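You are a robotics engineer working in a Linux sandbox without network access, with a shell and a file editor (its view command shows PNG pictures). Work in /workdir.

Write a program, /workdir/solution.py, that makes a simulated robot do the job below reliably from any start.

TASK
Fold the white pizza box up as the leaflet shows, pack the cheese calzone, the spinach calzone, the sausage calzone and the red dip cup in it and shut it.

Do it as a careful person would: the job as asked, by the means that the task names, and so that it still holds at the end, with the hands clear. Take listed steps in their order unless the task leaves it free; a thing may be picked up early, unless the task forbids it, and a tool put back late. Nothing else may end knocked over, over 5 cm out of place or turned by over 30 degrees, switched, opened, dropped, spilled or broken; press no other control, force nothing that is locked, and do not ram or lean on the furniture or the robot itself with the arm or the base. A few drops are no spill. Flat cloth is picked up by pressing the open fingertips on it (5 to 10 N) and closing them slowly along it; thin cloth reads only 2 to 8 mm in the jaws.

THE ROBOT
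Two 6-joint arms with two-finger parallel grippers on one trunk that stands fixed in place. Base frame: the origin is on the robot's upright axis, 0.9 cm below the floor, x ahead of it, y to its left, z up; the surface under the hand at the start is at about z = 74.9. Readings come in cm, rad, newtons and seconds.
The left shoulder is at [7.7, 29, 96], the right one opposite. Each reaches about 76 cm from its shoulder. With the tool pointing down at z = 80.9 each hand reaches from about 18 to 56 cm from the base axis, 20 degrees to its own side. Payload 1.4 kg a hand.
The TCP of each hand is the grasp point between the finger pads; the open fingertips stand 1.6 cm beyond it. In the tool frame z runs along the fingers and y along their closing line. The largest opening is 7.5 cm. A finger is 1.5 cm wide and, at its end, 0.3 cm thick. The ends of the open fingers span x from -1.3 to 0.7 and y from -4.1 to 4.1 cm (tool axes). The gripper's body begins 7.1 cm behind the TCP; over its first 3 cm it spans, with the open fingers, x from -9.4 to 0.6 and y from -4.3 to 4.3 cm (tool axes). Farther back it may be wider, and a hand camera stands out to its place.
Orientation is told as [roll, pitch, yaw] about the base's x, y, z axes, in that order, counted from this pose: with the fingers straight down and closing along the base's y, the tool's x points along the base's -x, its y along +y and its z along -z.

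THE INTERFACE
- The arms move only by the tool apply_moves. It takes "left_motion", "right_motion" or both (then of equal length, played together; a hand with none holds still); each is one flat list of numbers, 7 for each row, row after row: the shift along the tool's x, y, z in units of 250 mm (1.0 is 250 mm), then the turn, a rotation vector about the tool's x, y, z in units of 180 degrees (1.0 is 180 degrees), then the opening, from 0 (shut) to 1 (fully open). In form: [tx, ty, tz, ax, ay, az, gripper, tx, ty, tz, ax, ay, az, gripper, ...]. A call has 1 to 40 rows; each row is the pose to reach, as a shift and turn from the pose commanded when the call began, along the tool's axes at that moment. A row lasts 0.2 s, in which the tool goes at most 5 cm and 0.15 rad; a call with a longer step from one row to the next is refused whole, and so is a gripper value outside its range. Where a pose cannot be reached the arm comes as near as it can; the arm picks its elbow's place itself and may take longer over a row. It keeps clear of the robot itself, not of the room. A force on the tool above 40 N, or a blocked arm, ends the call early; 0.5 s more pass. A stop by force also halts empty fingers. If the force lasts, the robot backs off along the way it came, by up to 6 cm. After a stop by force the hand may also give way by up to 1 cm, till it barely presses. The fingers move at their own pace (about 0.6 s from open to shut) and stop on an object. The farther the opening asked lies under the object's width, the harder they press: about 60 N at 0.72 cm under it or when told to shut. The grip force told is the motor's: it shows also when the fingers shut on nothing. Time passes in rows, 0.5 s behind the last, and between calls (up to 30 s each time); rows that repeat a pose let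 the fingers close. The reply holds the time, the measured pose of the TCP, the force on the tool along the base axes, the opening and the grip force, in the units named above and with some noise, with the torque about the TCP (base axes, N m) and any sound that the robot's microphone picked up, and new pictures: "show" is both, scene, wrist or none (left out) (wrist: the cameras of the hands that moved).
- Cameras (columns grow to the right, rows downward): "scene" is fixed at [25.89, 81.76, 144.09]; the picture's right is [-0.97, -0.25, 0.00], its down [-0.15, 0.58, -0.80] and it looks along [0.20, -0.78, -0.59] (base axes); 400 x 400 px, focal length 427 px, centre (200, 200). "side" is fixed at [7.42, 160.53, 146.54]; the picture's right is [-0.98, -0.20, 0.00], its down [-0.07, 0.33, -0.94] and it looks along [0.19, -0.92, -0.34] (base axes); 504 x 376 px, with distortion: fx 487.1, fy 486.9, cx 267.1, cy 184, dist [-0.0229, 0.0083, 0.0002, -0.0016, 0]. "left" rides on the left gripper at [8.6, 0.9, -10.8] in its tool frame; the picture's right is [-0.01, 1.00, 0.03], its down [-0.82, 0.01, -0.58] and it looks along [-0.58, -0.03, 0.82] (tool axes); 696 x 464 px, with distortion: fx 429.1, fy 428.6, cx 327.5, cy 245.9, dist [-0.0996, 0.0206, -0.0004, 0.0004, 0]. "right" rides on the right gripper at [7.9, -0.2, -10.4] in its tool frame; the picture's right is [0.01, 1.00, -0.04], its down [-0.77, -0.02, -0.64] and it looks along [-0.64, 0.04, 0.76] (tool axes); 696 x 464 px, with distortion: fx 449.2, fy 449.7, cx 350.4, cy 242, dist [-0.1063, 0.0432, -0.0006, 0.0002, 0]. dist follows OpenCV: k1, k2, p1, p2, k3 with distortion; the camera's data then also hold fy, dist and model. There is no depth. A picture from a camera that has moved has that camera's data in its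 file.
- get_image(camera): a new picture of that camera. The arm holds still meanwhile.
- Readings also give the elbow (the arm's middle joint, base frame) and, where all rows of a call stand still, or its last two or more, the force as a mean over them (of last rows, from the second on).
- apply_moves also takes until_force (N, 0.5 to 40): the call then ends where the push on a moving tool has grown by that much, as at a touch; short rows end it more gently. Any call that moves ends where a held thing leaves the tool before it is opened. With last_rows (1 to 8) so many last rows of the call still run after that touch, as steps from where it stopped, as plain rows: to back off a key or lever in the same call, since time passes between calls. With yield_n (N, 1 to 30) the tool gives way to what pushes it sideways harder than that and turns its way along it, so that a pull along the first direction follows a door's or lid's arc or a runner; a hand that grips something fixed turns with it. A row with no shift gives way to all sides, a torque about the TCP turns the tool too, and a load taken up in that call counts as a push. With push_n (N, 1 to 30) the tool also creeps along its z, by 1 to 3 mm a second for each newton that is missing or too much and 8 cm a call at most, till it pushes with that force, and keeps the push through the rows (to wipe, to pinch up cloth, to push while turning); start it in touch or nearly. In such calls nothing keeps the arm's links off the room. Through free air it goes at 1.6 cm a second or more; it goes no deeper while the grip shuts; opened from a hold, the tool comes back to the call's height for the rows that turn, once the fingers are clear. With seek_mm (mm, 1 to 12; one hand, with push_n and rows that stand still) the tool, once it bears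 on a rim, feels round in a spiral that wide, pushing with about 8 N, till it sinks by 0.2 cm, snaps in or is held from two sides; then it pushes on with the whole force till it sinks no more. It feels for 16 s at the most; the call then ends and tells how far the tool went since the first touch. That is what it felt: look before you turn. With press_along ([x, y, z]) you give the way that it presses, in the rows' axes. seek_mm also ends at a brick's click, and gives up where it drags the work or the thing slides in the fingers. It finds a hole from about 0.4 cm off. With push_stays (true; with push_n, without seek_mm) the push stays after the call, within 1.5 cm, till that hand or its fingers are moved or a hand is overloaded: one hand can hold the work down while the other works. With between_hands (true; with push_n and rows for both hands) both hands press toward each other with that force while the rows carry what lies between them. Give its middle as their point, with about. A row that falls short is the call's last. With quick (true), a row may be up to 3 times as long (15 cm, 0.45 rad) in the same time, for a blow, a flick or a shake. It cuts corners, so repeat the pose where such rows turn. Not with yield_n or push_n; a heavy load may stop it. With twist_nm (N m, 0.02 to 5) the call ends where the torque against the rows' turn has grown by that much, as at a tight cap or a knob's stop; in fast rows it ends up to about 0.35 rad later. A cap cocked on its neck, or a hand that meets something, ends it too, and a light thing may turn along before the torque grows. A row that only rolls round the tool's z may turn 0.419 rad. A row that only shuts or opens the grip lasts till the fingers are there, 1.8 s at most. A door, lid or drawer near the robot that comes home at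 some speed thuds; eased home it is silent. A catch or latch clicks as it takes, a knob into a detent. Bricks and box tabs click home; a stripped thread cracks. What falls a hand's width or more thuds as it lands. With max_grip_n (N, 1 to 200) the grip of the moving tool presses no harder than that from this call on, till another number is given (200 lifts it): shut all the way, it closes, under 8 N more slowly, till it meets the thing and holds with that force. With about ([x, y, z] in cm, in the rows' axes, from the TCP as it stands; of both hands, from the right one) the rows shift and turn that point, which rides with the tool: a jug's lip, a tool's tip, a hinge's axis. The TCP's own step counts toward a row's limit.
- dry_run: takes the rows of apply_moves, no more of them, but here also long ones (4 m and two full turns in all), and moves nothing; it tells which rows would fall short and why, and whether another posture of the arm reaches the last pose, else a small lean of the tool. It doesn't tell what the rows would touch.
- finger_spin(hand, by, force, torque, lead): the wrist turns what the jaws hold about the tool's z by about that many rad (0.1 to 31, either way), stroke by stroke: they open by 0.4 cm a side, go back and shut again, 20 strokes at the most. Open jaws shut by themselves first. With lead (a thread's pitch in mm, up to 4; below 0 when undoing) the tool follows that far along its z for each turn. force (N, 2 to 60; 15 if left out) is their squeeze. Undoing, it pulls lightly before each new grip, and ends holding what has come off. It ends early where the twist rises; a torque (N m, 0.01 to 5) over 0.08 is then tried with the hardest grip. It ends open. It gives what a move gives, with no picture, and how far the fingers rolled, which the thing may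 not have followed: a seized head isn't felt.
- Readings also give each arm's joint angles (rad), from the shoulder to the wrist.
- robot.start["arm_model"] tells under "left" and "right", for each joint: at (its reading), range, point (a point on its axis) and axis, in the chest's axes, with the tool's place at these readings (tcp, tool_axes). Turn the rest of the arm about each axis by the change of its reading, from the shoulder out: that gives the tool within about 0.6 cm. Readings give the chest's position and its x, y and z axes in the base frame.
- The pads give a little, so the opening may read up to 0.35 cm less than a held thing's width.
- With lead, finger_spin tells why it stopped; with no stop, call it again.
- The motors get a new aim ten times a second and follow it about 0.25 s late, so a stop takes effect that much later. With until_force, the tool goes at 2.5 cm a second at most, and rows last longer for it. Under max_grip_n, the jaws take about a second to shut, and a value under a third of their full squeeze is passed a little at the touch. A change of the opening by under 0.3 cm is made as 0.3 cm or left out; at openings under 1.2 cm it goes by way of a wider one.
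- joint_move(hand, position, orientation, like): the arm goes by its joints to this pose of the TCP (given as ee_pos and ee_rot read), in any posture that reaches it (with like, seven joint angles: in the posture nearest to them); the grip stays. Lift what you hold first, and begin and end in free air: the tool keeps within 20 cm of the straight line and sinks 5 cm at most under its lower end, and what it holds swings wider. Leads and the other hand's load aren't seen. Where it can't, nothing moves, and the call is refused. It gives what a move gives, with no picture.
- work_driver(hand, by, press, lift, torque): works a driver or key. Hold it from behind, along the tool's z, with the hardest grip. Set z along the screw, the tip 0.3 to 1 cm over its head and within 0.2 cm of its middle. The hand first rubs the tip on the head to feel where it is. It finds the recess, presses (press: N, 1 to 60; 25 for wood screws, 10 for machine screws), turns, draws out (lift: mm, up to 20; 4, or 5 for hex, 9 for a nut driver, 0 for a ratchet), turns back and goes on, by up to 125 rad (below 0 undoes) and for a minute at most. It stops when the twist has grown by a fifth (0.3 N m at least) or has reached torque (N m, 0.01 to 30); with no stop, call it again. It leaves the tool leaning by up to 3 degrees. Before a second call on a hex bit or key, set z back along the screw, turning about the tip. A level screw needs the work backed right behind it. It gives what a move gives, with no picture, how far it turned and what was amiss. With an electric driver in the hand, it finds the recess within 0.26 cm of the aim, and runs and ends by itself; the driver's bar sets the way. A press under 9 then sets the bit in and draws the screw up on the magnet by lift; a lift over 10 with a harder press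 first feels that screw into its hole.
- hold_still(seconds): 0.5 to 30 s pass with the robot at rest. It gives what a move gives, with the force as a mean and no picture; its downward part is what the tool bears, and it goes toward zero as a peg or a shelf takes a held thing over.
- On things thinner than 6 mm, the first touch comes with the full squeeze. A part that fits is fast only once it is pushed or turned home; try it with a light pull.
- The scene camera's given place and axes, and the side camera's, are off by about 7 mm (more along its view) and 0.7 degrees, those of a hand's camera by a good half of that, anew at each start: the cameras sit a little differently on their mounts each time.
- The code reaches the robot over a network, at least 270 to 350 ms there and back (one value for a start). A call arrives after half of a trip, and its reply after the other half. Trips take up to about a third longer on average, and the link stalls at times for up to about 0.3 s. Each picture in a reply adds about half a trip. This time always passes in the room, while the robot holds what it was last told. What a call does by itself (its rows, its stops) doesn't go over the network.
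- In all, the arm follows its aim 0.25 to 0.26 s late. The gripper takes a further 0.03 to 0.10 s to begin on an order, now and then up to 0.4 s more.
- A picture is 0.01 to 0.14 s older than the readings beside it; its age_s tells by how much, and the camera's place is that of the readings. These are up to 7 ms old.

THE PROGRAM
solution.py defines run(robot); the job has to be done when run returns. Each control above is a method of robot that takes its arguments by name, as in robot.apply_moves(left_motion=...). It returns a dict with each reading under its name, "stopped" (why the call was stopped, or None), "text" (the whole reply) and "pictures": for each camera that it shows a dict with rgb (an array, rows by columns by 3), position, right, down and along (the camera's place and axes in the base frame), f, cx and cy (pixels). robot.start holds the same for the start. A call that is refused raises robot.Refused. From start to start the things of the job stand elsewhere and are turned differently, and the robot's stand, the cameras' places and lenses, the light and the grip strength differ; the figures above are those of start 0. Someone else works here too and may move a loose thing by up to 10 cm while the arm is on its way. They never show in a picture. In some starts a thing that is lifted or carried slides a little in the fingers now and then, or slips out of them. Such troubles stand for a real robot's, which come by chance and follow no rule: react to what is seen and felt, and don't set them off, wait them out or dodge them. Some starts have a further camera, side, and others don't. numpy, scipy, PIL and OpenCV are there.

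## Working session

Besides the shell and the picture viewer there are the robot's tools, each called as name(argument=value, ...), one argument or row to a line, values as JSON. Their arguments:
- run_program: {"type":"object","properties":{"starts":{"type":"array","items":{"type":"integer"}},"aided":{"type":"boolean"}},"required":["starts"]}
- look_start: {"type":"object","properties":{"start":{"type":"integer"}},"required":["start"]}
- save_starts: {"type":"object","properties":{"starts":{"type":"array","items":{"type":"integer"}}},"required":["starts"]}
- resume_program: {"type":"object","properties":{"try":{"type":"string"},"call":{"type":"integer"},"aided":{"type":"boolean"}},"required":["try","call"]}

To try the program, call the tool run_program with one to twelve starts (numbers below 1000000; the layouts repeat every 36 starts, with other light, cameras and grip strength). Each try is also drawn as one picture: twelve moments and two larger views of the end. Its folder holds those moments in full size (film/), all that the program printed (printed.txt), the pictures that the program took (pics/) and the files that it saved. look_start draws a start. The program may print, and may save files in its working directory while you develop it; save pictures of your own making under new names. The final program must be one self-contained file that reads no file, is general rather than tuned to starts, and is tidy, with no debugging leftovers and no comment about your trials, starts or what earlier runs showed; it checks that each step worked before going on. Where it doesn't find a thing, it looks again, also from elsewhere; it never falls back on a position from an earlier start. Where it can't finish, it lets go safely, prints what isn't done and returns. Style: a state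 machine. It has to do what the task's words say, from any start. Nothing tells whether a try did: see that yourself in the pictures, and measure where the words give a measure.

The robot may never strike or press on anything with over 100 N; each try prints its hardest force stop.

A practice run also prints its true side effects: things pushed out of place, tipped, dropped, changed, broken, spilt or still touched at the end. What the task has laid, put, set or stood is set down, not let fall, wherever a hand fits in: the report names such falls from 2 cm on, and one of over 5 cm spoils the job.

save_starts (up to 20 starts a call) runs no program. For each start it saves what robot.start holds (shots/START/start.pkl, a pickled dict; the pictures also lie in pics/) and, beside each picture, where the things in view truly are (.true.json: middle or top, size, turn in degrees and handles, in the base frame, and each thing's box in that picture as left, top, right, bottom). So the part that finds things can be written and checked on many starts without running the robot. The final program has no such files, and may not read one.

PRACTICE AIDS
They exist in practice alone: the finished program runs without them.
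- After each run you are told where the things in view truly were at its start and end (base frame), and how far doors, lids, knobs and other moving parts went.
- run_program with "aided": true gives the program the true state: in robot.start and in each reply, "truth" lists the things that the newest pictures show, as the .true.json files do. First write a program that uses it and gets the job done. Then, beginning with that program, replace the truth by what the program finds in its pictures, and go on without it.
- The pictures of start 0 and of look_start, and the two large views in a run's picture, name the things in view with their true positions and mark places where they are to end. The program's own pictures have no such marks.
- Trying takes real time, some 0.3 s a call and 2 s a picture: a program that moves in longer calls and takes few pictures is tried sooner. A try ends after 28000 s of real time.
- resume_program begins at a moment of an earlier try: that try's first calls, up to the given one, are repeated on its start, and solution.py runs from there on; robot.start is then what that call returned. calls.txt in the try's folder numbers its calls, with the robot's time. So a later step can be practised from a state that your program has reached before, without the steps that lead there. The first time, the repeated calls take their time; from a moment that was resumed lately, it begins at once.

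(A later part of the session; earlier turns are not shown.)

```bash
cd /workdir && cat dev/pack.py dev/job.py
```

```text
# Places in the box (x, y, turn). At each, the inner finger comes down beside the end of the one before it.
SLOTS = [(-3.0, -5.0, 0), (5.35, -2.6, 90), (2.7, 5.7, 180), (-5.35, 3.8, 270)]


@functools.cache
def grasps(kind):
    """Poses of the hand in the frame of a piece of food, with their costs."""
    if kind == "cup":
        choices = itertools.product(range(0, 360, 20), [0], range(-45, 41, 5), (0, -5, 5), [0])
    else:
        choices = itertools.product((0, 180), (0, -7, 7, -14, 14), range(-45, 41, 5), (0, -5, 5), (0, -1.2, 1.2))
    out, hand = {}, hand_spheres(7.5)
    for turn, skew, tilt, cant, along in choices:
        R = rz((turn + skew) * DEG) @ rot(X * cant * DEG) @ rot(Y * tilt * DEG) @ DOWN
        low = hand[:, :3] @ R[2] - hand[:, 3]
        if low[hand[:, 2] < -2.5].min() > low.min() + 0.4 and not (skew and along):
            T = frame(R, (along - 0.9 * R[0, 2], -0.9 * R[1, 2], 0.3 * (not cant) - low.min()))
            out[turn, skew, tilt, cant, along] = T, 0.0022 * skew ** 2 + 0.004 * abs(tilt) + 0.17 * abs(cant) + 0.2 * abs(along)
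    return out


def slot_of(cell, food):
    """The nearest place in the box, and how far off it the food lies."""
    off = np.linalg.norm(np.array(SLOTS)[:, :2] - food.within(cell.B), axis=1)
    return off.argmin(), off.min()


def packed(cell, food):
    """Whether a piece of food lies in the box, clear of where the lid's wings and flap come down."""
    S = moved(inv(cell.B), food.spheres(0))
    return (np.abs(S[:, :2] - (0, 0.3)).max(1) + S[:, 3]).max() < (9.05 if food.kind == "cup" else 9.9)


def slot_targets(cell, food):
    """The free places in the box, as (cost, pose in the box frame)."""
    taken = {slot_of(cell, f)[0] for f in cell.food if f is not food and cell.in_box(f)}
    if food.kind == "cup":
        return [(0, level(5.2 * np.sign(x), 0.35 + 5.45 * np.sign(y), turn, CARD / 2))
                for k, (x, y, _) in enumerate(SLOTS) if k not in taken for turn in range(0, 360, 30)]
    return [((0.1 + 0.15 * flipped) * ((k + 1) % 4 not in taken), level(*slot, CARD / 2) @ level(0, 0, 180 * flipped))
            for k, slot in enumerate(SLOTS) if k not in taken for flipped in (0, 1)]


def relay_targets(cell, cost):
    """Places on the open lid and on the base, where food can be taken up again with another grasp or by the other hand."""
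    free = [21, 25] * (not any(map(cell.on_lid, cell.food))) + [3] * (not any(map(cell.on_blank, cell.food)))
    return [(cost + 0.001 * abs(turn % 180 - 90), level(0, y, turn, CARD / 2)) for y in free for turn in range(0, 360, 30)]


def awkward(cell, P):
    """The cost of food lying at these places, too far from the shoulders or too near them."""
    reach = np.min([np.linalg.norm(P - arm.chain.base[:2], axis=-1) for arm in cell.arms.values()], 0)
    return 0.03 * np.maximum(np.abs(reach - 37) - 7, 0) + 0.04 * np.maximum(29 - P[..., 0], 0)


def aside_targets(cell, food, station):
    """Free places on the table, out of the way of the box as it goes to a station and is worked on there."""
    swept = moved(np.array([between(cell.B, station, t) for t in (0, 0.5, 1)]), outline_spheres({})).reshape(-1, 4)
    others = np.vstack([f.spheres(cell.table) for f in cell.food if f is not food] + [swept[:1]])
    poses = np.array([level(x, y, turn, cell.table) for x in range(24, 64, 3) for y in range(-51, 61, 3)
                      for turn in range(0, 180, 30) if np.hypot(*food.place - (x, y)) < 45])
    S = moved(poses, BODY[food.kind][::2])
    on_blank = Blocks(list(box_blocks(station, {}).values()) + list(box_blocks(cell.B, {}).values())).gap(S)
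    free = np.min([on_blank - 2.2, gap_between(S, swept) - 2, gap_between(S, others) - 2.5,
                   Blocks([cell.leaflet]).gap(S) - 8, cell.inland(S[..., :3]).min(1) - 3], 0)
    cost = 0.04 * np.maximum(8 - on_blank, 0) + 0.06 * np.maximum(5 - gap_between(S, others), 0)
    cost += awkward(cell, poses[:, :2, 3]) + 0.002 * np.linalg.norm(poses[:, :2, 3] - food.place, axis=1)
    return [(cost[k], inv(cell.B) @ poses[k] @ level(0, 0, turn))
            for k in [k for k in np.argsort(cost) if free[k] > 0][:90] for turn in (0, 180)]


def still_there(cell, arm, food):
    """A last look before the fingers come down beside a piece of food. If it has moved, they go up and look for it."""
    if food.alarms > 1 or not cell.map(cell.snap(arm.name)).misses(food):
        return True
    place, food.doubt = food.place, 2.0
    cell.watch(view(cell, arm, np.r_[place, cell.table], 38, 7.5))
    food.alarms += np.linalg.norm(food.place - place) < 1
    return False


class Carry:
    """Takes a piece of food to the best of some targets, each given as (cost, pose in the box frame)."""

    LOOK = shift(3, 0, -9)
    changes = ()

    def __init__(self, cell, food, targets):
        self.cell, self.food, self.targets = cell, food, targets
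        self.tried = cell.tried[food]
        self.score, self.ease, self.choice = -9.0, -9.0, None
        self.plan()

    def plan(self):
        cell, table = self.cell.without(self.food), grasps(self.food.kind)
        source = inv(cell.B) @ self.food.pose(cell.table)
        others = np.vstack([f.spheres(cell.table) for f in cell.food if not cell.in_box(f)] + [np.zeros((1, 4))])
        fingers = moved(self.food.pose(cell.table) @ np.array([T for T, _ in table.values()]), finger_spheres(7.5))
        crowded = dict(zip(table, 0.4 * np.maximum(1.8 - gap_between(fingers, others), 0)))
        # A grasp that is not square to a calzone holds less well, which counts for more after a slip.
        picks = Ways(table, lambda *key: table[key][1] + crowded[key] + 0.015 * min(len(self.tried), 2) * abs(key[1]),
                     lambda *key: [source @ T for T in (table[key][0] @ self.LOOK, table[key][0], above(table[key][0], 8))],
                     7.5, margin=-0.5 if cell.in_box(self.food) else 0.3)
        # The walls merely guide a finger that brushes them, but the back ears would be bent outward.
        ears = Blocks([block for name, block in box_blocks(np.eye(4), cell.ang).items() if "back ear" in name])
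        for arm in cell.arms.values():
            found = {pick.key: pick for pick in picks.rank(cell, arm, cell.B, self.tried) if not pick.blockers}
            self.ease = max([self.ease] + [pick.score for pick in found.values()])
            found = dict(itertools.islice(found.items(), len(self.targets) and 2000 // len(self.targets) + 1))
            puts = found and Ways([(*key, n) for key in found for n in range(len(self.targets))],
                                  lambda *key: 1 - found[key[:-1]].score + self.targets[key[-1]][0],
                                  lambda *key: [above(self.targets[key[-1]][1], z) @ table[key[:-1]][0] for z in (8, 0)],
                                  6, margin=-1.2).rank(cell, arm, cell.B)
            put = next((put for put in puts if ears.gap(moved(put.poses[1], hand_spheres(6.5))) > 0.4), None)
            if put and put.score > self.score:
                self.score, self.choice = put.score, put

    def perform(self):
        cell, food, arm = self.cell, self.food, self.choice.arm
        cell.park(arm.other)
        grasp, expected = grasps(food.kind)[self.choice.key[:-1]][0], food.pose(cell.table)
        arm.go(expected @ grasp @ self.LOOK, 7.5, show="wrist")
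        food.doubt += 1
        cell.watch()
        if food.kind == "cup":
            food.yaw = yaw_of(expected)
        distance, angle = apart(food.pose(cell.table), expected)
        if food not in cell.food or distance > 2 or angle > 0.2:
            return
        self.tried.append((arm.name, self.choice.key[:-1]))
        arm.line(above(food.pose(cell.table) @ grasp, 3.2))
        arm.settle(0.2)
        if still_there(cell, arm, food):
            self.bring(arm, self.pick(arm, grasp))

    def bring(self, arm, held):
        """Sets the food down at its target or, if the box is no longer there, where it came from."""
        cell, target = self.cell, self.targets[self.choice.key[-1]][1]
        arm.go(cell.B @ above(target, 8) @ held, show="wrist")
        try:
            cell.confirm_box()
        except Fault:
            arm.go(self.food.pose(cell.table + 8) @ held)
            self.put(arm, held, self.food.pose(cell.table + CARD))
            raise
        self.put(arm, held, cell.B @ target)

    def pick(self, arm, grasp):
        """Takes the food low down with a light grip; gives the hand's pose in the food's frame."""
        cell, food = self.cell, self.food
        T = food.pose(cell.table) @ grasp
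        arm.line(above(T, 0.3), step=0.8)
        arm.settle(0.2)
        touch_down(arm, T, TIP)
        floor = lowest(moved(arm.pose(), finger_spheres(7.5))) + 0.1
        # The hand keeps a height best when it comes to it from above.
        T = food.pose(floor) @ grasp
        arm.line([above(T, 2), T], step=0.8)
        for _ in range(2):
            high = (arm.pose() - T)[2, 3]
            if high > 0.15:
                arm.line(above(arm.target(), -high))
        arm.send([arm.slack()], 0, 10, max_grip_n=4)
        self.feel(arm)
        held = inv(food.pose(floor)) @ arm.pose()
        held[:2, 3] += held[:2, 1] * ((grasp - held)[:2, 3] @ held[:2, 1])
        cell.food.remove(food)
        arm.burden = moved(inv(held), BODY[food.kind])
        arm.line(above(T, 7.5 if cell.on_blank(food) else 3), step=0.8)
        self.feel(arm)
        return held

    def feel(self, arm):
        if not 4.0 < arm.width < 6.3:
            raise Fault(f"the {self.food.kind} is not between the fingers")

    def put(self, arm, held, target):
        cell, food = self.cell, self.food
        arm.line(above(target, np.clip((arm.target() - target @ held)[2, 3] - 0.8, 2, 6.8)) @ held)
        arm.settle(0.4)
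        arm.line(target @ held, step=0.8)
        arm.settle(0.3, 2)
        self.feel(arm)
        arm.jaws(min(7.5, arm.width + 1.2), max_grip_n=200, loose=True)
        food.put(arm.pose() @ inv(held))
        cell.food.append(food)
        arm.burden = arm.burden[:0]
        self.tried.clear()
        arm.rise(9, show="wrist")
        cell.study()
        cell.watch()
        if food.doubt > 0.6:
            cell.watch(view(cell, arm, target[:3, 3], 30))


def strokes(cell, food):
    """The best of the free ways to slide a piece of food, as {(direction, length): cost}."""
    blocks, out = Blocks([cell.leaflet] + cell.without(food).things()), {}
    for turn, length in itertools.product(range(0, 360, 20), (6, 11, 17)):
        path = food.spheres(cell.table) + np.linspace(0, length, 7)[:, None, None] * np.r_[rz(turn * DEG) @ X, 0]
        gap = np.minimum(blocks.gap(path), cell.inland(path[..., :3]).min(1) - 3)
        gain = awkward(cell, food.place) - awkward(cell, path[-1, :, :2].mean(0))
        if gain > -0.05 and (gap[1:] > np.clip(gap[0] - 0.2, -0.7, 2)).all():
            out[turn, length] = 0.05 * max(6 - gap[-1], 0) + 0.016 * length - 2 * gain
    return dict(sorted(out.items(), key=lambda item: item[1])[:12])


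class Rake:
    """Slides a piece of food that lies where it cannot be grasped, with the shut fingers set down behind it."""

    STANCES = stances((0, 15, 30, 42, 51, 58), 30)
    changes = ()

    def __init__(self, cell, food):
        self.cell, self.food, self.tried = cell, food, cell.tried["Rake", "food"]
        costs, body = strokes(cell, food), food.spheres(0) - (*food.place, 0, 0)
        along = {turn: rz(turn * DEG) @ X for turn, _ in costs}
        rear = {turn: (body[:, 3] - body[:, :3] @ a)[np.abs(body[:, :3] @ cross(Z, a)) < 1.5].max() for turn, a in along.items()}
        # A stroke is made with the tips trailing; the flatter the fingers lie, the more they may rest on the food.
        keys = [(turn, length, behind, *stance) for turn, length in costs for stance, R in self.STANCES.items()
                for behind, flat in ((1.5, -0.1), (0.3, 0.6), (-0.8, 0.7)) if -R[:, 2] @ along[turn] > flat]

        def poses(turn, length, behind, *stance):
            R, a = self.STANCES[stance], along[turn]
            height = max(0, 2 + (behind + 1.3) * R[2, 2] / max(-R[:, 2] @ a, 0.05))
            T = inv(cell.B) @ placed(R, (*food.place, cell.table + height) - (rear[turn] + behind) * a)
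            path = [4 * Z, *np.linspace(0 * a, (length + 1) * a, 5), length * a + 6 * Z]
            return [shift(*way @ cell.B[:3, :3]) @ T for way in path]

        ways = keys and Ways(keys, lambda turn, length, behind, *_: costs[turn, length] + 0.25 * (1.5 - behind), poses, 0, margin=0.3)
        choices = [c for arm in cell.arms.values() if ways for c in ways.rank(cell.without(food), arm, cell.B, self.tried)]
        self.choice = max((c for c in choices if not c.blockers), key=lambda c: c.score, default=None)

    def perform(self):
        cell, food, arm = self.cell, self.food, self.choice.arm
        (turn, length), start = self.choice.key[:2], np.r_[food.place, cell.table]
        along, (hover, low) = rz(turn * DEG) @ X, cell.B @ self.choice.poses[:2]
        food.doubt += 1
        cell.watch(view(cell, arm, start, 32))
        if food not in cell.food or np.linalg.norm(food.place - start[:2]) > 1:
            return
        self.tried.append((arm.name, self.choice.key))
        cell.park(arm.other)
        arm.go(hover, 0)
        arm.settle(0.3)
        if not still_there(cell, arm, food):
            return
        arm.line(low, step=0.8)
        arm.bear(-2.5 * Z)
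        arm.nudge((length + 1) * along, 0.8, push=2 * along - 2 * Z, loose=True)
        arm.rise(6, -along)
        food.put(shift(*length * along) @ food.pose(0))
        cell.watch(view(cell, arm, start + 0.6 * length * along, 38))
def look_round(cell, aside=0.0):
    """Pictures of all of the table that the hands can reach."""
    shots = []
    for arm in cell.arms.values():
        for x, y, distance in ((32, 12, 45), (66, 4, 55), (58, 42, 48), (36, 52, 45)):
            shots += view(cell, arm, np.array([x + aside / 2, (y + aside) * SIDE[arm.name], cell.table]), distance, 7.5)
        cell.park(arm)
    return shots + [cell.snap("scene")]


def calibrate(cell, arm, shots):
    """Learns the errors of an arm, its camera and its fingers from views of the blank with the hand turned all ways."""
    shots = [s for s in shots if s.camera == arm.name]
    cell.park(arm.other)
    for k, (height, turns) in enumerate(((15, (0, 180)), (11, (90, 270)), (12, (45, 135, 225, 315)),
                                         (5, (0, 180)), (5, (90, 270)))):
        choice = Ways(itertools.product((0, 15), turns, (-8, 12, 20) if k < 3 else (0, 5)),
                      lambda tilt, turn, y: 0.01 * tilt + 0.01 * abs(y - 3),
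                      lambda tilt, turn, y: [placed(rot(Y * -tilt * DEG) @ rz(turn * DEG) @ DOWN, np.array([0, y, height]))],
                      7.5).best(cell, arm)
        if choice:
            arm.go(cell.B @ choice.poses[0], 7.5, show="wrist")
            shots += cell.fresh
            cell.confirm_box()
        offset = tool_offset(shots) if k >= 2 else None
        if offset is not None:
            arm.offset = offset
            return


def release(cell, arm):
    """Sets down or lets go what the hand holds and lifts it clear; each move is made as far as it will go."""
    with contextlib.suppress(Fault):
        if len(arm.burden) and arm.width > 3:
            arm.nudge(-Z * (lowest(moved(arm.pose(), arm.burden)) - cell.table - CARD), 0.8, loose=True)
        arm.bear((0, 0, 0), rows=2)
    arm.burden = arm.burden[:0]
    with contextlib.suppress(Fault):
        arm.jaws(min(7.5, arm.width + 1.5 * (arm.width > 0.08)), max_grip_n=200, loose=True)
    away = unit((arm.pose() - arm.other.pose())[:3, 3] * (1, 1, 0))
    for aside in (0 * away, 3 * away, 3 * X, 3 * Y * SIDE[arm.name]):
        height = lowest(arm.spheres()) - cell.table
        if height < 8:
            with contextlib.suppress(Fault):
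                arm.rise(10 - height, aside)


def release_both(cell):
    """Frees the hands, the upper one first, as the lower one may be holding the blank in place."""
    arms = sorted(cell.arms.values(), key=lambda arm: -arm.pose()[2, 3])
    for arm in arms:
        release(cell, arm)
    for arm in arms:
        with contextlib.suppress(cell.robot.Refused):
            arm.resync()


def easiest(steps):
    """The step that is done best where the box lies, and its plan."""
    return max(((step, step.plan(step.cell.B)) for step in steps), key=lambda pair: pair[1].score, default=(None, NO_PLAN))


class State(enum.Enum):
    SURVEY = "find the box"
    SIDES = "fold the sides up"
    EARS = "fold the ears in"
    FRONT = "roll the front wall over the ears"
    FLAPS = "fold the lid's wings and flap"
    PACK = "pack the food"
    READY = "look the packed box over"
    SHUT = "shut the lid"
    CHECK = "check the shut box"
    FIND_FOOD = "look for the food"
    RECOVER = "let go and look again"
    GIVE_UP = "give up"
    DONE = "done"


class Job:
    """The state machine. A visit to a state does one piece of what the measured box still lacks."""

    STAGES = list(State)[:9]
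    VISITS = {State.SURVEY: 4, State.SIDES: 28, State.EARS: 28, State.FRONT: 36, State.FLAPS: 32, State.PACK: 28,
              State.READY: 20, State.SHUT: 16, State.CHECK: 5, State.FIND_FOOD: 12, State.RECOVER: 40, State.GIVE_UP: 1}
    # How far each panel is bent so that it springs back to about upright, and the least angle that will do.
    # The flap is left leaning outward: it holds the lid shut by pressing on the front wall.
    BENDS = {"side": (148, 76), "front ear": (148, 70), "back ear": (165, 84), "wing": (160, 84), "flap": (112, 61)}

    def __init__(self, robot):
        self.cell = Cell(robot)
        self.first = self.cell.fresh
        self.state = self.stage = State.SURVEY
        self.visits = collections.Counter()
        self.step, self.moves, self.trouble = None, [], "it did not work in several tries"

    def run(self):
        while self.state is not State.DONE:
            self.state = self.visit(self.state)

    def visit(self, state):
        self.visits[state] += 1
        if state in self.STAGES:
            self.stage, self.step = state, None
        if self.visits[state] > self.VISITS[state]:
            return State.GIVE_UP
        try:
            return getattr(self, state.name.lower())()
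        except (Fault, self.cell.robot.Refused) as fault:
            self.trouble = str(fault)
            return State.RECOVER

    def survey(self):
        cell = self.cell
        shots = look_round(cell, 4 * (self.visits[State.SURVEY] - 1))
        middle = sorted(shots[:-1], key=lambda s: abs(s.on_level(s.size / 2, cell.table)[0, 1]))[:4]
        cell.find_box(shots[-1:] + middle + self.first, 26, 180)
        blank = [(T, low - 0.8, high + 0.8) for T, low, high in box_blocks(cell.B, cell.ang).values()]
        shots, self.first = self.first + shots, []
        for arm in (None, *cell.arms.values()):
            if arm:
                calibrate(cell, arm, shots)
            for shot in shots:
                cell.box.place(shot)
            *cell.edges, foot = find_edges([Map(shot, cell.table, blank) for shot in shots], cell.B[:2, 3])
            cell.leaflet = (above(foot, cell.table), (0, -22, 0), (20, 22, 27))
        cell.watch(shots)
        return State.SIDES

    def find_food(self):
        self.cell.watch(look_round(self.cell, (0, 7, -7)[self.visits[State.FIND_FOOD] % 3]))
        return self.stage

    def lacking(self, *kinds):
        """The next step for each panel of these kinds that does not stand yet."""
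        cell, steps = self.cell, []
        for name in PANELS:
            kind = name.rstrip("+-")
            if kind not in kinds:
                continue
            bend = Ear if "ear" in kind else Sweep
            (top, least), tries = self.BENDS[kind], min(len(cell.tried[bend.__name__, name]), 3)
            if cell.ang[name] < 8 and bend is Sweep:
                steps.append(Pinch(cell, name))
            elif cell.ang[name] < least - 3 * max(tries - 1, 0):
                steps.append(bend(cell, name, min(top + 4 * tries, 172)))
        return steps

    def advance(self, steps):
        """Does the easiest of the steps, or the next thing that brings the box to a place where it can be done."""
        cell = self.cell
        if cell.food_missing():
            return State.FIND_FOOD
        step, plan = easiest(steps)
        station, blockers = best_station(cell, step, plan, self.moves)
        strays = list(filter(cell.on_lid if self.stage in (State.READY, State.SHUT) else cell.on_blank, cell.food))
        if strays + blockers:
            return self.clear((strays + blockers)[0], station)
        if station is not cell.B:
            step, plan = easiest([Move(cell, wall, station) for wall in handles(cell)])
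            if not plan.work:
                step, plan = easiest([Drag(cell, station)])
            if not plan.work:
                raise Fault("the box cannot be moved")
        self.step, self.moves = step, self.moves + [step] if isinstance(step, (Move, Drag)) else []
        step.perform(plan)
        return self.stage

    def clear(self, food, station):
        """Takes a piece of food out of the way; if there is no place for it, the work goes round it."""
        cell = self.cell
        carries = [Carry(cell, food, targets) for targets in (aside_targets(cell, food, station), relay_targets(cell, 0.8))]
        food.toll += 0.05
        if carries[0].ease < 0.2 and Rake(cell, food).choice or any(carry.choice for carry in carries):
            return self.carry(carries)
        food.toll += 1
        return self.stage

    def carry(self, carries):
        self.step = max(carries, key=lambda carry: carry.score)
        if self.step.ease < 0.2:
            rake = Rake(self.cell, self.step.food)
            if rake.choice and not (self.step.choice and len(rake.tried) > 5):
                self.step = rake
        if not self.step.choice:
            raise Fault(f"a {self.step.food.kind} is out of reach")
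        self.step.perform()
        return self.stage

    def sides(self):
        steps = self.lacking("side")
        return self.advance(steps) if steps else State.EARS

    def set_right(self, names):
        """The steps that set these panels to their proper angles, unless that has just been done."""
        return [Move(self.cell, name, self.cell.B) for name in names if all(move.name != name for move in self.moves)]

    def overbent(self, *kinds):
        return self.set_right(name for kind in kinds for name in PANELS
                              if name.startswith(kind) and self.cell.ang[name] > Move.ANGLES[kind][1])

    def ears(self):
        # The inner wall's edge is lifted first: afterwards the ears would be in the hand's way.
        if apply(unfold(self.cell.ang)["inner"], (0, -21.9, 0))[2] < 0.75:
            return self.advance([Pinch(self.cell, "inner")])
        steps = self.lacking("front ear", "back ear")
        # The ears of a side that leans inward would jam on the base.
        return self.advance(self.overbent("side") or steps) if steps else State.FRONT

    def front(self):
        cell = self.cell
        if cell.box.latched:
            return State.FLAPS if cell.clicks >= 2 or len(cell.tried["Latch", "front"]) > 1 else self.advance([Latch(cell)])
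        # The ears of a side that has sagged stand too high for the inner wall to get over them.
        return self.advance(self.set_right(name for name in handles(cell) if cell.ang[name] < 78) or [Roll(cell)])

    def lid_folds(self):
        return self.lacking("wing") or self.lacking("flap") or self.overbent("wing", "flap")

    def flaps(self):
        steps = self.lid_folds()
        return self.advance(steps) if steps else State.PACK

    def pack(self):
        cell = self.cell
        if cell.food_missing():
            return State.FIND_FOOD
        loose = [food for food in cell.food if not packed(cell, food)]
        if not loose:
            return State.READY
        carries = [Carry(cell, food, slot_targets(cell, food)) for food in loose]
        if max(carry.score for carry in carries) < 0.3:
            carries += [Carry(cell, food, relay_targets(cell, 0.3)) for food in loose]
        return self.carry(carries)

    def ready(self):
        """A finger may have bent a panel while packing; an ear that stands outward would keep the back wall down."""
        cell, ears, visits = self.cell, ("back ear+", "back ear-"), self.visits[State.READY]
        shots = overview(cell, (0, 9, 2), 38)
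        cell.box.loosen(0.4, 1)
        cell.inspect(shots, ears)
        cell.watch(shots)
        if cell.food_missing() or not all(packed(cell, food) for food in cell.food):
            return State.PACK
        steps = [Ear(cell, name, min(88 + 12 * visits, 165)) for name in ears if cell.ang[name] < 79] or self.lid_folds()
        return self.advance(steps) if steps and visits < 14 else State.SHUT

    def shut(self):
        cell = self.cell
        if lid_shut(cell):
            return State.CHECK
        lifted = lid_slope(cell) > 4 or len(cell.tried["LiftLid", "lid"]) > 2 * len(cell.tried["ShutLid", "lid"]) + (lid_slope(cell) < 1)
        return self.advance([ShutLid(cell) if lifted else LiftLid(cell)])

    def check(self):
        cell = self.cell
        cell.box.loosen(0.4, 1)
        cell.inspect(overview(cell, (0, -1, 5), 42, Y), ["lid"])
        cell.park(*cell.arms.values())
        return State.DONE if lid_shut(cell) else State.SHUT

    def recover(self):
        cell = self.cell
        release_both(cell)
        if self.stage is not State.SURVEY:
            shots = overview(cell, (0, 5, 0), 44)
            cell.park(*cell.arms.values())
            scene = cell.snap("scene")
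            cell.find_box([scene] + shots, 15, 45)
            cell.inspect(shots, self.step.changes if self.step else [])
            cell.watch([scene] + shots)
        return self.stage

    def give_up(self):
        try:
            release_both(self.cell)
            self.cell.park(*self.cell.arms.values())
        except (Fault, self.cell.robot.Refused) as fault:
            print(f"The hands could not be drawn clear: {fault}")
        left = ", ".join(stage.value for stage in self.STAGES[self.STAGES.index(self.stage):])
        print(f"Not done: {left}. Last trouble: {self.trouble}.")
        return State.DONE


def run(robot):
    Job(robot).run()
```

```bash
cd /workdir && cat dev/arm.py dev/cell.py
```

```text
class Fault(Exception):
    """A step did not go as planned."""


class Arm:
    """Moves one arm. Poses are true ones; the motors' friction and the reading's error are allowed for."""

    DEAD = np.array([0.0055, 0.0055, 0.0035, 0.018, 0.017, 0.013])
    SAG = np.array([0, 0.004, 0.0025, 0.001, 0, 0])
    STIFF = np.array([80.0, 80, 80, 15, 10, 10])
    # How far (cm) the fingertips stay behind their reading for each newton that they push with.
    GIVE = 0.045

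    def __init__(self, cell, name):
        self.cell, self.name = cell, name
        self.chain = Chain(name, cell.robot.start["arm_model"][name])
        self.err = Errors(self.chain)
        self.offset = np.eye(4)
        self.trim = np.zeros((2, 6))
        self.burden = np.zeros((0, 4))
        self.update(cell.robot.start)
        self.grip = self.width / 7.5
        self.restart()

    def restart(self):
        self.cmd, self.goal, self.cancelled = self.read.copy(), self.q.copy(), None
        self.way, self.load = np.zeros(6), np.zeros(6)

    def resync(self):
        """In free air, commands the present pose outright, as it is not sure where a failed move left the command."""
        T = self.read
        self.cell.call("joint_move", hand=self.name, position=T[:3, 3].tolist(), orientation=rpy_of(T).tolist(),
                       like=self.chain.reading(self.q).tolist())
        self.restart()
        self.cmd = T

    def cancel(self):
        """A stop cancels the commands of both arms; the aim of a push is kept in mind."""
        self.cancelled, self.cmd = self.cmd if self.load.any() else None, self.read.copy()

    def resumed(self, count):
        """A motion of so many rows that takes a cancelled push up again."""
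        if self.cancelled is None:
            return {}
        return self.motion([between(self.cmd, self.cancelled, min((k + 1) / 4, 1)) for k in range(count)], [self.grip] * count)

    def accept(self):
        """Takes the place where the arm has got to as its goal."""
        self.goal = self.q.copy()

    def update(self, reply):
        if self.name + "_ee_pos" in reply:
            self.read = pose_of(reply[self.name + "_ee_pos"], reply[self.name + "_ee_rot"])
            self.q = self.chain.ik(self.read)[0]
            self.width = reply[self.name + "_grip_width"]
            self.squeeze = reply[self.name + "_gripper_force"]
            self.force = np.array(reply[self.name + "_contact_force"])

    @property
    def other(self):
        return self.cell.arms["left" if self.name == "right" else "right"]

    def pose(self):
        return self.err.true(self.read) @ self.offset

    def target(self):
        return self.err.true(self.chain.fk(self.goal)) @ self.offset

    def reading(self, T):
        """What is read when the tool truly stands at T."""
        return self.err.read(T @ inv(self.offset))

    def solve(self, readings):
        """Joint angles for poses as they are read."""
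        Q, room = self.chain.ik(readings)
        if room.min() < min(self.chain.ik(self.read)[1], 0) - 0.06:
            raise Fault(f"{self.name} arm: the pose is out of its range")
        return np.clip(Q, self.chain.low + 0.02, self.chain.high - 0.02)

    def spheres(self):
        return arm_spheres(self.chain, self.chain.ik(self.pose())[0], self.width)

    def aims(self, Q, push=(0, 0, 0), spot=TIP):
        """Poses to command for these joint angles, so that the tool's spot pushes with that force."""
        out, before = [], self.load
        for k, q in enumerate(Q):
            way = np.clip(self.way + (q - self.goal) / 0.003, -1, 1)
            full = np.r_[push, cross(self.chain.fk(q)[:3, :3] @ spot, push)]
            load = before + (full - before) * min(1, (k + 1) / min(len(Q), 3))
            # The motors take up their friction over several rows, or the force read jumps.
            n = int(np.abs(way - self.way)[:3].max() / (0.6 if np.linalg.norm(push) > 10 else 1.1)) + 1
            for t in np.arange(1, n + 1) / n:
                p, w, f = (a + t * (b - a) for a, b in ((self.goal, q), (self.way, way), (self.load, load)))
                J = self.chain.jacobian(p)
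                friction = w * (self.DEAD + 0.00055 * np.abs(J[2])) + ((1 - w) * self.trim[0] + (1 + w) * self.trim[1]) / 2
                out.append(self.chain.fk(p + friction - self.SAG + J.T @ f / 100 / self.STIFF))
            self.goal, self.way, self.load = q, way, load
        return out

    def join(self, aims):
        """Fills in aims where a step would be too long for one row."""
        out = []
        for A, B in zip([self.cmd] + aims, aims):
            d, a = apart(A, B)
            n = int(max(d / 4.8, a / 0.145)) + 1
            out += [between(A, B, (i + 1) / n) for i in range(n)]
        return out

    def motion(self, aims, grips):
        """The rows through these aims, which from now on count as commanded."""
        rows = [(*D[:3, 3] / 25, *rotvec(D[:3, :3]) / np.pi, grip) for D, grip in zip(inv(self.cmd) @ aims, grips)]
        self.cmd, self.grip, self.cancelled = aims[-1], rows[-1][-1], None
        return {self.name + "_motion": np.ravel(rows).tolist()}

    def send(self, aims, width=None, hold=1, loose=False, **options):
        """Plays the aims. The opening goes to width (cm), or through a list of widths.

        A loose move goes on where the fingers lose what is between them.
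        """
        hold = hold if self.other.cancelled is None else max(hold, 4 - len(aims))
        aims = self.join(aims + [aims[-1] if aims else self.cmd] * hold)
        grips = np.atleast_1d(self.grip if width is None else np.divide(width, 7.5))
        grips = np.interp(np.arange(len(aims)), np.linspace(0, max(len(aims) - hold - 1, 1), len(grips)), grips)
        show = options.pop("show", "none")
        for k in range(0, len(aims), 40):
            passed = [self.cmd] + aims[k:k + 40]
            reply = self.cell.call("apply_moves", **self.motion(passed[1:], grips[k:]), **self.other.resumed(len(passed) - 1),
                                   show=show if k + 40 >= len(aims) else "none", **options)
            if reply["stopped"]:
                self.cancel()
                self.other.cancel()
                if "held thing left" in reply["stopped"] and (loose or self.other.name + " hand" in reply["stopped"]):
                    done = min(k + int(re.search(r"row (\d+)", reply["stopped"])[1]), len(aims) - 1)
                    return self.send(aims[done:], grips[done:] * 7.5, 0, loose, show=show)
                self.restart()
                raise Fault(f"{self.name} arm: {reply['stopped']}")
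            short = re.search(r"out of reach.*row (\d+): (.*?); short by ([\d.]+)", reply["text"])
            if short:
                A, B = passed[int(short[1]) - 1:][:2]
                self.cmd = between(B, A, min(1, float(short[3]) / (apart(A, B)[0] + 1e-6)))
                self.accept()
                raise Fault(f"{self.name} arm: {short[2]}")
        return reply

    def line(self, poses, step=1.5, turn=0.1, push=(0, 0, 0), spot=TIP, **options):
        """Straight lines through the poses."""
        path, A = [], self.chain.fk(self.goal)
        for T in np.reshape(poses, (-1, 4, 4)):
            B = self.reading(T)
            d, a = apart(A, B)
            n = int(max(d / step, a / turn) - 1e-6) + 1
            path += [between(A, B, (i + 1) / n) for i in range(n)]
            A = B
        return self.send(self.aims(self.solve(np.array(path)), push, spot), **options)

    def through(self, poses, push, spots, widths=None, **options):
        """Goes on from where it has got to through close poses, each with its own spot and opening."""
        self.accept()
        aims, openings = [], [self.grip * 7.5]
        for k, (T, spot) in enumerate(zip(poses, spots)):
            more = self.aims([self.solve(self.reading(T))], push, spot)
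            aims += more
            openings += openings[-1:] * (len(more) - 1) + [widths[k] if widths else openings[-1]]
        return self.send(aims, openings[1:], loose=True, **options)

    def nudge(self, way, step=1.5, **options):
        """A straight move from where the hand has got to."""
        self.accept()
        return self.line(shift(*way) @ self.pose(), step, **options)

    def bear(self, push, spot=TIP, rows=3, **options):
        """Pushes, where the hand has got to, with this force."""
        self.accept()
        return self.send(self.aims([self.goal] * rows, push, spot), loose=True, **options)

    def rise(self, height, aside=(0, 0, 0), **options):
        """Ends any push and lifts the hand, toward the shoulder as far as its reach demands."""
        self.accept()
        T = self.pose()
        home = unit((self.chain.base - T[:3, 3]) * (1, 1, 0))
        ends = [shift(*(height * Z + aside + back * home)) @ T for back in (0, 1, 2, -1, 4, -3)]
        end = max(ends, key=lambda E: min(self.chain.ik(self.reading(E))[1], 0))
        return self.line([T] * (1 + self.load.any()) + [end], loose=True, **options)

    def jaws(self, width, rows=3, **options):
        return self.send([], width, rows, **options)

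    def slack(self):
        """The aim that takes the strain off the joints, so that the hand does not creep on."""
        self.goal, self.way, self.load = self.q.copy(), np.zeros(6), np.zeros(6)
        return self.chain.fk(self.goal - self.SAG)

    def adapt(self, rate):
        """Learns each joint's friction, in the way that it last went, from how far it stayed short."""
        short = np.clip(self.goal - self.q, -0.02, 0.02) * (np.abs(self.way) > 0.9)
        self.trim[(self.way > 0).astype(int), range(6)] += rate * short

    def settle(self, within=0.15, tries=3):
        """In free air, takes out what the arm has stayed short of its goal."""
        for _ in range(tries):
            d, a = apart(self.read, self.chain.fk(self.goal))
            if d < within and a < 0.025:
                break
            self.adapt(0.7)
            short = self.goal - self.q
            self.way = np.where(np.abs(short) > 0.003, np.sign(short), self.way)
            self.send(self.aims([self.goal]))

    def go(self, T, width=None, **options):
        """Goes to a pose through free air."""
        end = self.solve(self.reading(T))
        gap = self.cell.gauge(self, max(self.width, width or 0))
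        self.trim *= 0.5
        Q = [q for a, b in self.route(self.goal, end, gap) for q in self.steps(a, b, 3.4, 0.115)]
        return self.send(self.aims(self.lowered(Q, gap) if len(self.burden) else Q), width, **options)

    def lowered(self, Q, gap):
        """The path, brought as far down as there is room, so that what the hand carries has no long way to fall."""
        T, down = self.chain.fk(np.array(Q)), np.eye(4) - shift(*Z)
        height, drop = lowest(moved(T, self.burden)) - self.cell.table, np.zeros(len(Q))
        for _ in range(30):
            trial = np.clip(height - 3, 0, drop + 0.5)
            q, room = self.chain.ik(T + trial[:, None, None] * down)
            drop = np.where((room > 0.03) & (gap(q) > 2.9), trial, drop)
        run = np.cumsum(np.r_[0, np.linalg.norm(np.diff(T[:, :2, 3], axis=0), axis=1) + 0.3])
        eased = (height - drop - 0.5 * np.abs(run - run[:, None])).max(1)
        return self.chain.ik(T + np.maximum(height - eased, 0)[:, None, None] * down)[0]

    def steps(self, a, b, step, turn):
        T = self.chain.fk(np.linspace(a, b, 5))
        d, w = np.max([apart(A, B) for A, B in zip(T, T[1:])], 0) * 4
        return np.linspace(a, b, int(max(d / step, w / turn)) + 2)[1:]

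    def route(self, start, end, gap):
        """Legs in joint space that keep clear of everything; the ends may lie closer than the rest."""
        ends = [(self.chain.fk(q), min(gap(q) - 0.3, 2.5)) for q in (start, end)]

        def clear(a, b):
            Q = self.steps(a, b, 1.5, 0.08)
            P = self.chain.fk(Q)[:, :3, 3]
            need = np.min([g + 0.2 * np.linalg.norm(P - T[:3, 3], axis=1) for T, g in ends], 0)
            return (gap(Q) > np.minimum(need, 2.5)).all()

        def raised(q, T):
            ways = [T @ shift(0, 0, -back) for back in (0, 4)]
            Q, room = self.chain.ik(np.array([shift(0, 0, up) @ A for up in (5, 10) for A in ways]))
            return [p for p in Q[room > 0.05] if clear(q, p)]

        if clear(start, end):
            return [(start, end)]
        trees = [[[q]] + [[q, p] for p in raised(q, T)] for q, (T, _) in zip((start, end), ends)]
        for a in trees[0]:
            for b in trees[1]:
                if clear(a[-1], b[-1]):
                    return list(zip(a + b[::-1], (a + b[::-1])[1:]))
        rng = np.random.default_rng(0)
        for k in range(1500):
            target = np.clip(start + (end - start) * rng.random() + rng.normal(0, 0.6, 6),
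                             self.chain.low + 0.1, self.chain.high - 0.1)
            joined = []
            for tree in trees[::1 if k % 2 else -1]:
                near = min(tree, key=lambda p: np.linalg.norm(p[-1] - target))
                if not joined:
                    target = near[-1] + (target - near[-1]) * min(1, 0.7 / np.linalg.norm(target - near[-1]))
                if self.chain.ik(self.chain.fk(target))[1] < 0.05 or not clear(near[-1], target):
                    break
                tree.append(near + [target])
                joined.append(tree)
            if len(joined) == 2:
                nodes, legs = trees[0][-1] + trees[1][-1][-2::-1], []
                while len(nodes) > 1:
                    far = next(j for j in range(len(nodes) - 1, 0, -1) if j == 1 or clear(nodes[0], nodes[j]))
                    legs.append((nodes[0], nodes[far]))
                    nodes = nodes[far:]
                return legs
        raise Fault(f"{self.name} arm: no free way")
class Cell:
    """The robot and what it knows of the things before it."""

    def __init__(self, robot):
        self.robot = robot
        self.arms = {name: Arm(self, name) for name in SIDE}
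        self.box = Belief({"scene": Errors(), **{name: arm.err for name, arm in self.arms.items()}})
        self.food, self.edges, self.clicks = [], [], 0
        self.tried = collections.defaultdict(list)
        # Until the leaflet has been seen, the hands keep out of all the room where it may stand.
        self.leaflet = (np.eye(4), (50, -50, 0), (100, 50, 101))
        self.take(robot.start)
        self.mounts = {shot.camera: shot.mount for shot in self.fresh}

    @property
    def B(self):
        return self.box.B

    @property
    def ang(self):
        return self.box.angles

    @property
    def table(self):
        return self.B[2, 3] - CARD / 2

    def call(self, control, **arguments):
        return self.take(getattr(self.robot, control)(**arguments))

    def take(self, reply):
        for arm in self.arms.values():
            arm.update(reply)
        self.clicks += str(reply.get("heard")).count("click")
        self.fresh = [self.shot(p, c) for c, p in (reply.get("pictures") or {}).items() if c in self.box.errors]
        return reply

    def shot(self, picture, camera):
        shot = Shot(picture, camera, self.arms[camera].read if camera in SIDE else None)
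        self.box.place(shot)
        for name, arm in self.arms.items():
            shot.hide(np.vstack([arm.spheres(), moved(arm.pose(), arm.burden)]), 0.4 if name == camera else 1.0)
        shot.hide_block(*TRUNK[0])
        return shot

    def snap(self, camera):
        self.call("get_image", camera=camera)
        return self.fresh[0]

    def study(self, shots=None):
        """Learns from the pictures that agree with the box as it is known; tells whether none disagreed."""
        return min(self.box.study(shot)[1] for shot in shots or self.fresh) >= 0

    def weigh(self, shots, T=None, guess=None):
        """The evidence of these pictures, and the sum of their verdicts, for the box lying about at T or for a guess."""
        trial = copy.deepcopy(self.box)
        trial.assume(guess or {})
        if T is not None:
            trial.B = T
            trial.loosen(2, 3)
        return np.sum([trial.study(copy.copy(shot)) for shot in shots], 0)

    def find_box(self, shots, span, turn):
        """Searches one picture after the other for the box, till most of them agree on a place."""
        lids = [{}] + [SHUT, {"back": 10, "lid": 0}] * int(self.ang["back"] > 12)
        trials = [(*self.weigh(shots, self.B, lid), self.B, lid, shots) for lid in lids]
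        for k, shot in enumerate(shots):
            if k and max(trials, key=lambda t: t[0])[1] > 0.6 * len(shots):
                break
            self.box.place(shot)
            order = shots[k:] + shots[:k]
            trials += [(*self.weigh(order, T, lid), T, lid, order)
                       for lid in lids for T in search_box(shot, self.B, {**self.ang, **lid}, span, turn)]
        evidence, _, T, lid, order = max(trials, key=lambda t: t[0])
        if evidence < 50:
            raise Fault("the box is not in sight")
        self.box.assume(lid)
        self.shift_box(T)
        self.study(order)

    def shift_box(self, T):
        """Takes note that the box, with what lies in it, has come to about this pose."""
        for food in filter(self.in_box, self.food):
            food.put(T @ inv(self.B) @ food.pose(0))
        self.box.B = T
        self.box.loosen(2, 3.5)

    def in_box(self, food):
        return np.abs(food.within(self.B)).max() < 10

    def on_lid(self, food):
        return (np.abs(food.within(self.B) - (0, 24)) < (10, 14)).all()

    def on_blank(self, food):
        return self.in_box(food) or self.on_lid(food)

    def confirm_box(self):
        """Makes sure by the fresh pictures that the box still lies where the work was planned."""
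        before, shots = self.B, self.fresh
        if not self.study():
            shots = [self.snap("scene")] + [s for s in shots if s.camera in SIDE]
            others = [T for T in search_box(shots[0], before, self.ang, 12.5, 30) if apart(T, before)[0] > 2]
            if any(self.weigh(shots, T)[0] > self.weigh(shots, before)[0] for T in others):
                raise Fault("the box has moved")
            self.box.loosen(1.5, 3)
            self.study(shots)
        if apart(before, self.B)[0] > 3.5:
            raise Fault("the box has moved")

    def inspect(self, shots, names):
        """Measures these creases anew, and any other whose panel does not show where it should."""
        box, before = self.box, dict(self.ang)
        box.assume()
        for name in NAMES[1:]:
            if name in names or sum(fit["support"][name] for fit in map(box.fit, shots) if fit) < -4:
                options = guesses("front" if box.latched and name in LATCHED else name)
                # A latched front has no angles to adjust, so it cannot gain from stray edges as the others do.
                box.assume(max([{}] + options, key=lambda guess: self.weigh(shots, guess=guess)[0] + 3 * (not guess)
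                               + 70 * (guess is LATCHED)))
        if max((box.study(shot)[1] for shot in shots), default=0) < 1:
            box.assume(before)
            raise Fault("the box does not look as it should")

    def map(self, shot):
        raised = [b for b in box_blocks(self.B, self.ang).values() if b[0][2, 2] < 0.95]
        self.box.place(shot)
        return Map(shot, self.table, raised + [self.leaflet])

    def watch(self, shots=None):
        """Keeps track of the food by these pictures."""
        covered = self.ang["back"] > 30
        for view in map(self.map, shots or self.fresh):
            self.food = [f for f in self.food if covered and self.in_box(f) or not view.lacks(f)]
            for new in view.food():
                old = min((f for f in self.food if f.kind == new.kind), key=new.off, default=None)
                if not old or old.off(new) > 2.5 + max(old.doubt, new.doubt):
                    self.food += [new] * bool(self.inland(np.r_[new.place, 0]) > -4)
                    continue
                old.score += new.score
                if new.doubt < old.doubt or old.off(new) > 1 + 2.5 * new.doubt:
                    old.place, old.yaw, old.doubt = new.place, new.yaw, new.doubt
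        self.food.sort(key=lambda f: -f.score)
        self.food = [f for kind, n in WANTED.items() for f in [g for g in self.food if g.kind == kind][:n]]

    def food_missing(self):
        return len(self.food) < sum(WANTED.values())

    def inland(self, P):
        """How far points lie inside the table's edges."""
        return np.min([apply(inv(T), P)[..., 0] for T in self.edges], 0)

    def fixed(self):
        return TRUNK + [self.leaflet]

    def things(self):
        food = [(f.pose(self.table), (-4, -2.5, 0), (4, 2.5, 2.5)) for f in self.food]
        return food + list(box_blocks(self.B, self.ang).values())

    def without(self, food):
        """The cell as it would be without this piece of food."""
        cell = copy.copy(self)
        cell.food = [f for f in self.food if f is not food]
        return cell

    def gauge(self, arm, width):
        """A function that tells how far the arm, at given joint angles, stays from everything."""
        blocks = Blocks(self.fixed() + self.things())
        other = arm.other.spheres()[SPARSE]

        def gap(q):
            S = arm_spheres(arm.chain, q, width)
            laden = np.concatenate([S, moved(arm.chain.fk(q), arm.burden)], -2)
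            return np.min([blocks.gap(laden), lowest(laden) - self.table,
                           gap_between(S[..., SPARSE, :], other) - 2, own_gap(arm.chain, S)], 0)

        return gap

    def park(self, *arms):
        for arm in arms:
            s = SIDE[arm.name]
            T = pose_of([27, 44 * s, 97], [0, -0.15, 0.5 * s])
            if apart(arm.pose(), T)[0] > 3:
                arm.go(T, 7.5)
```

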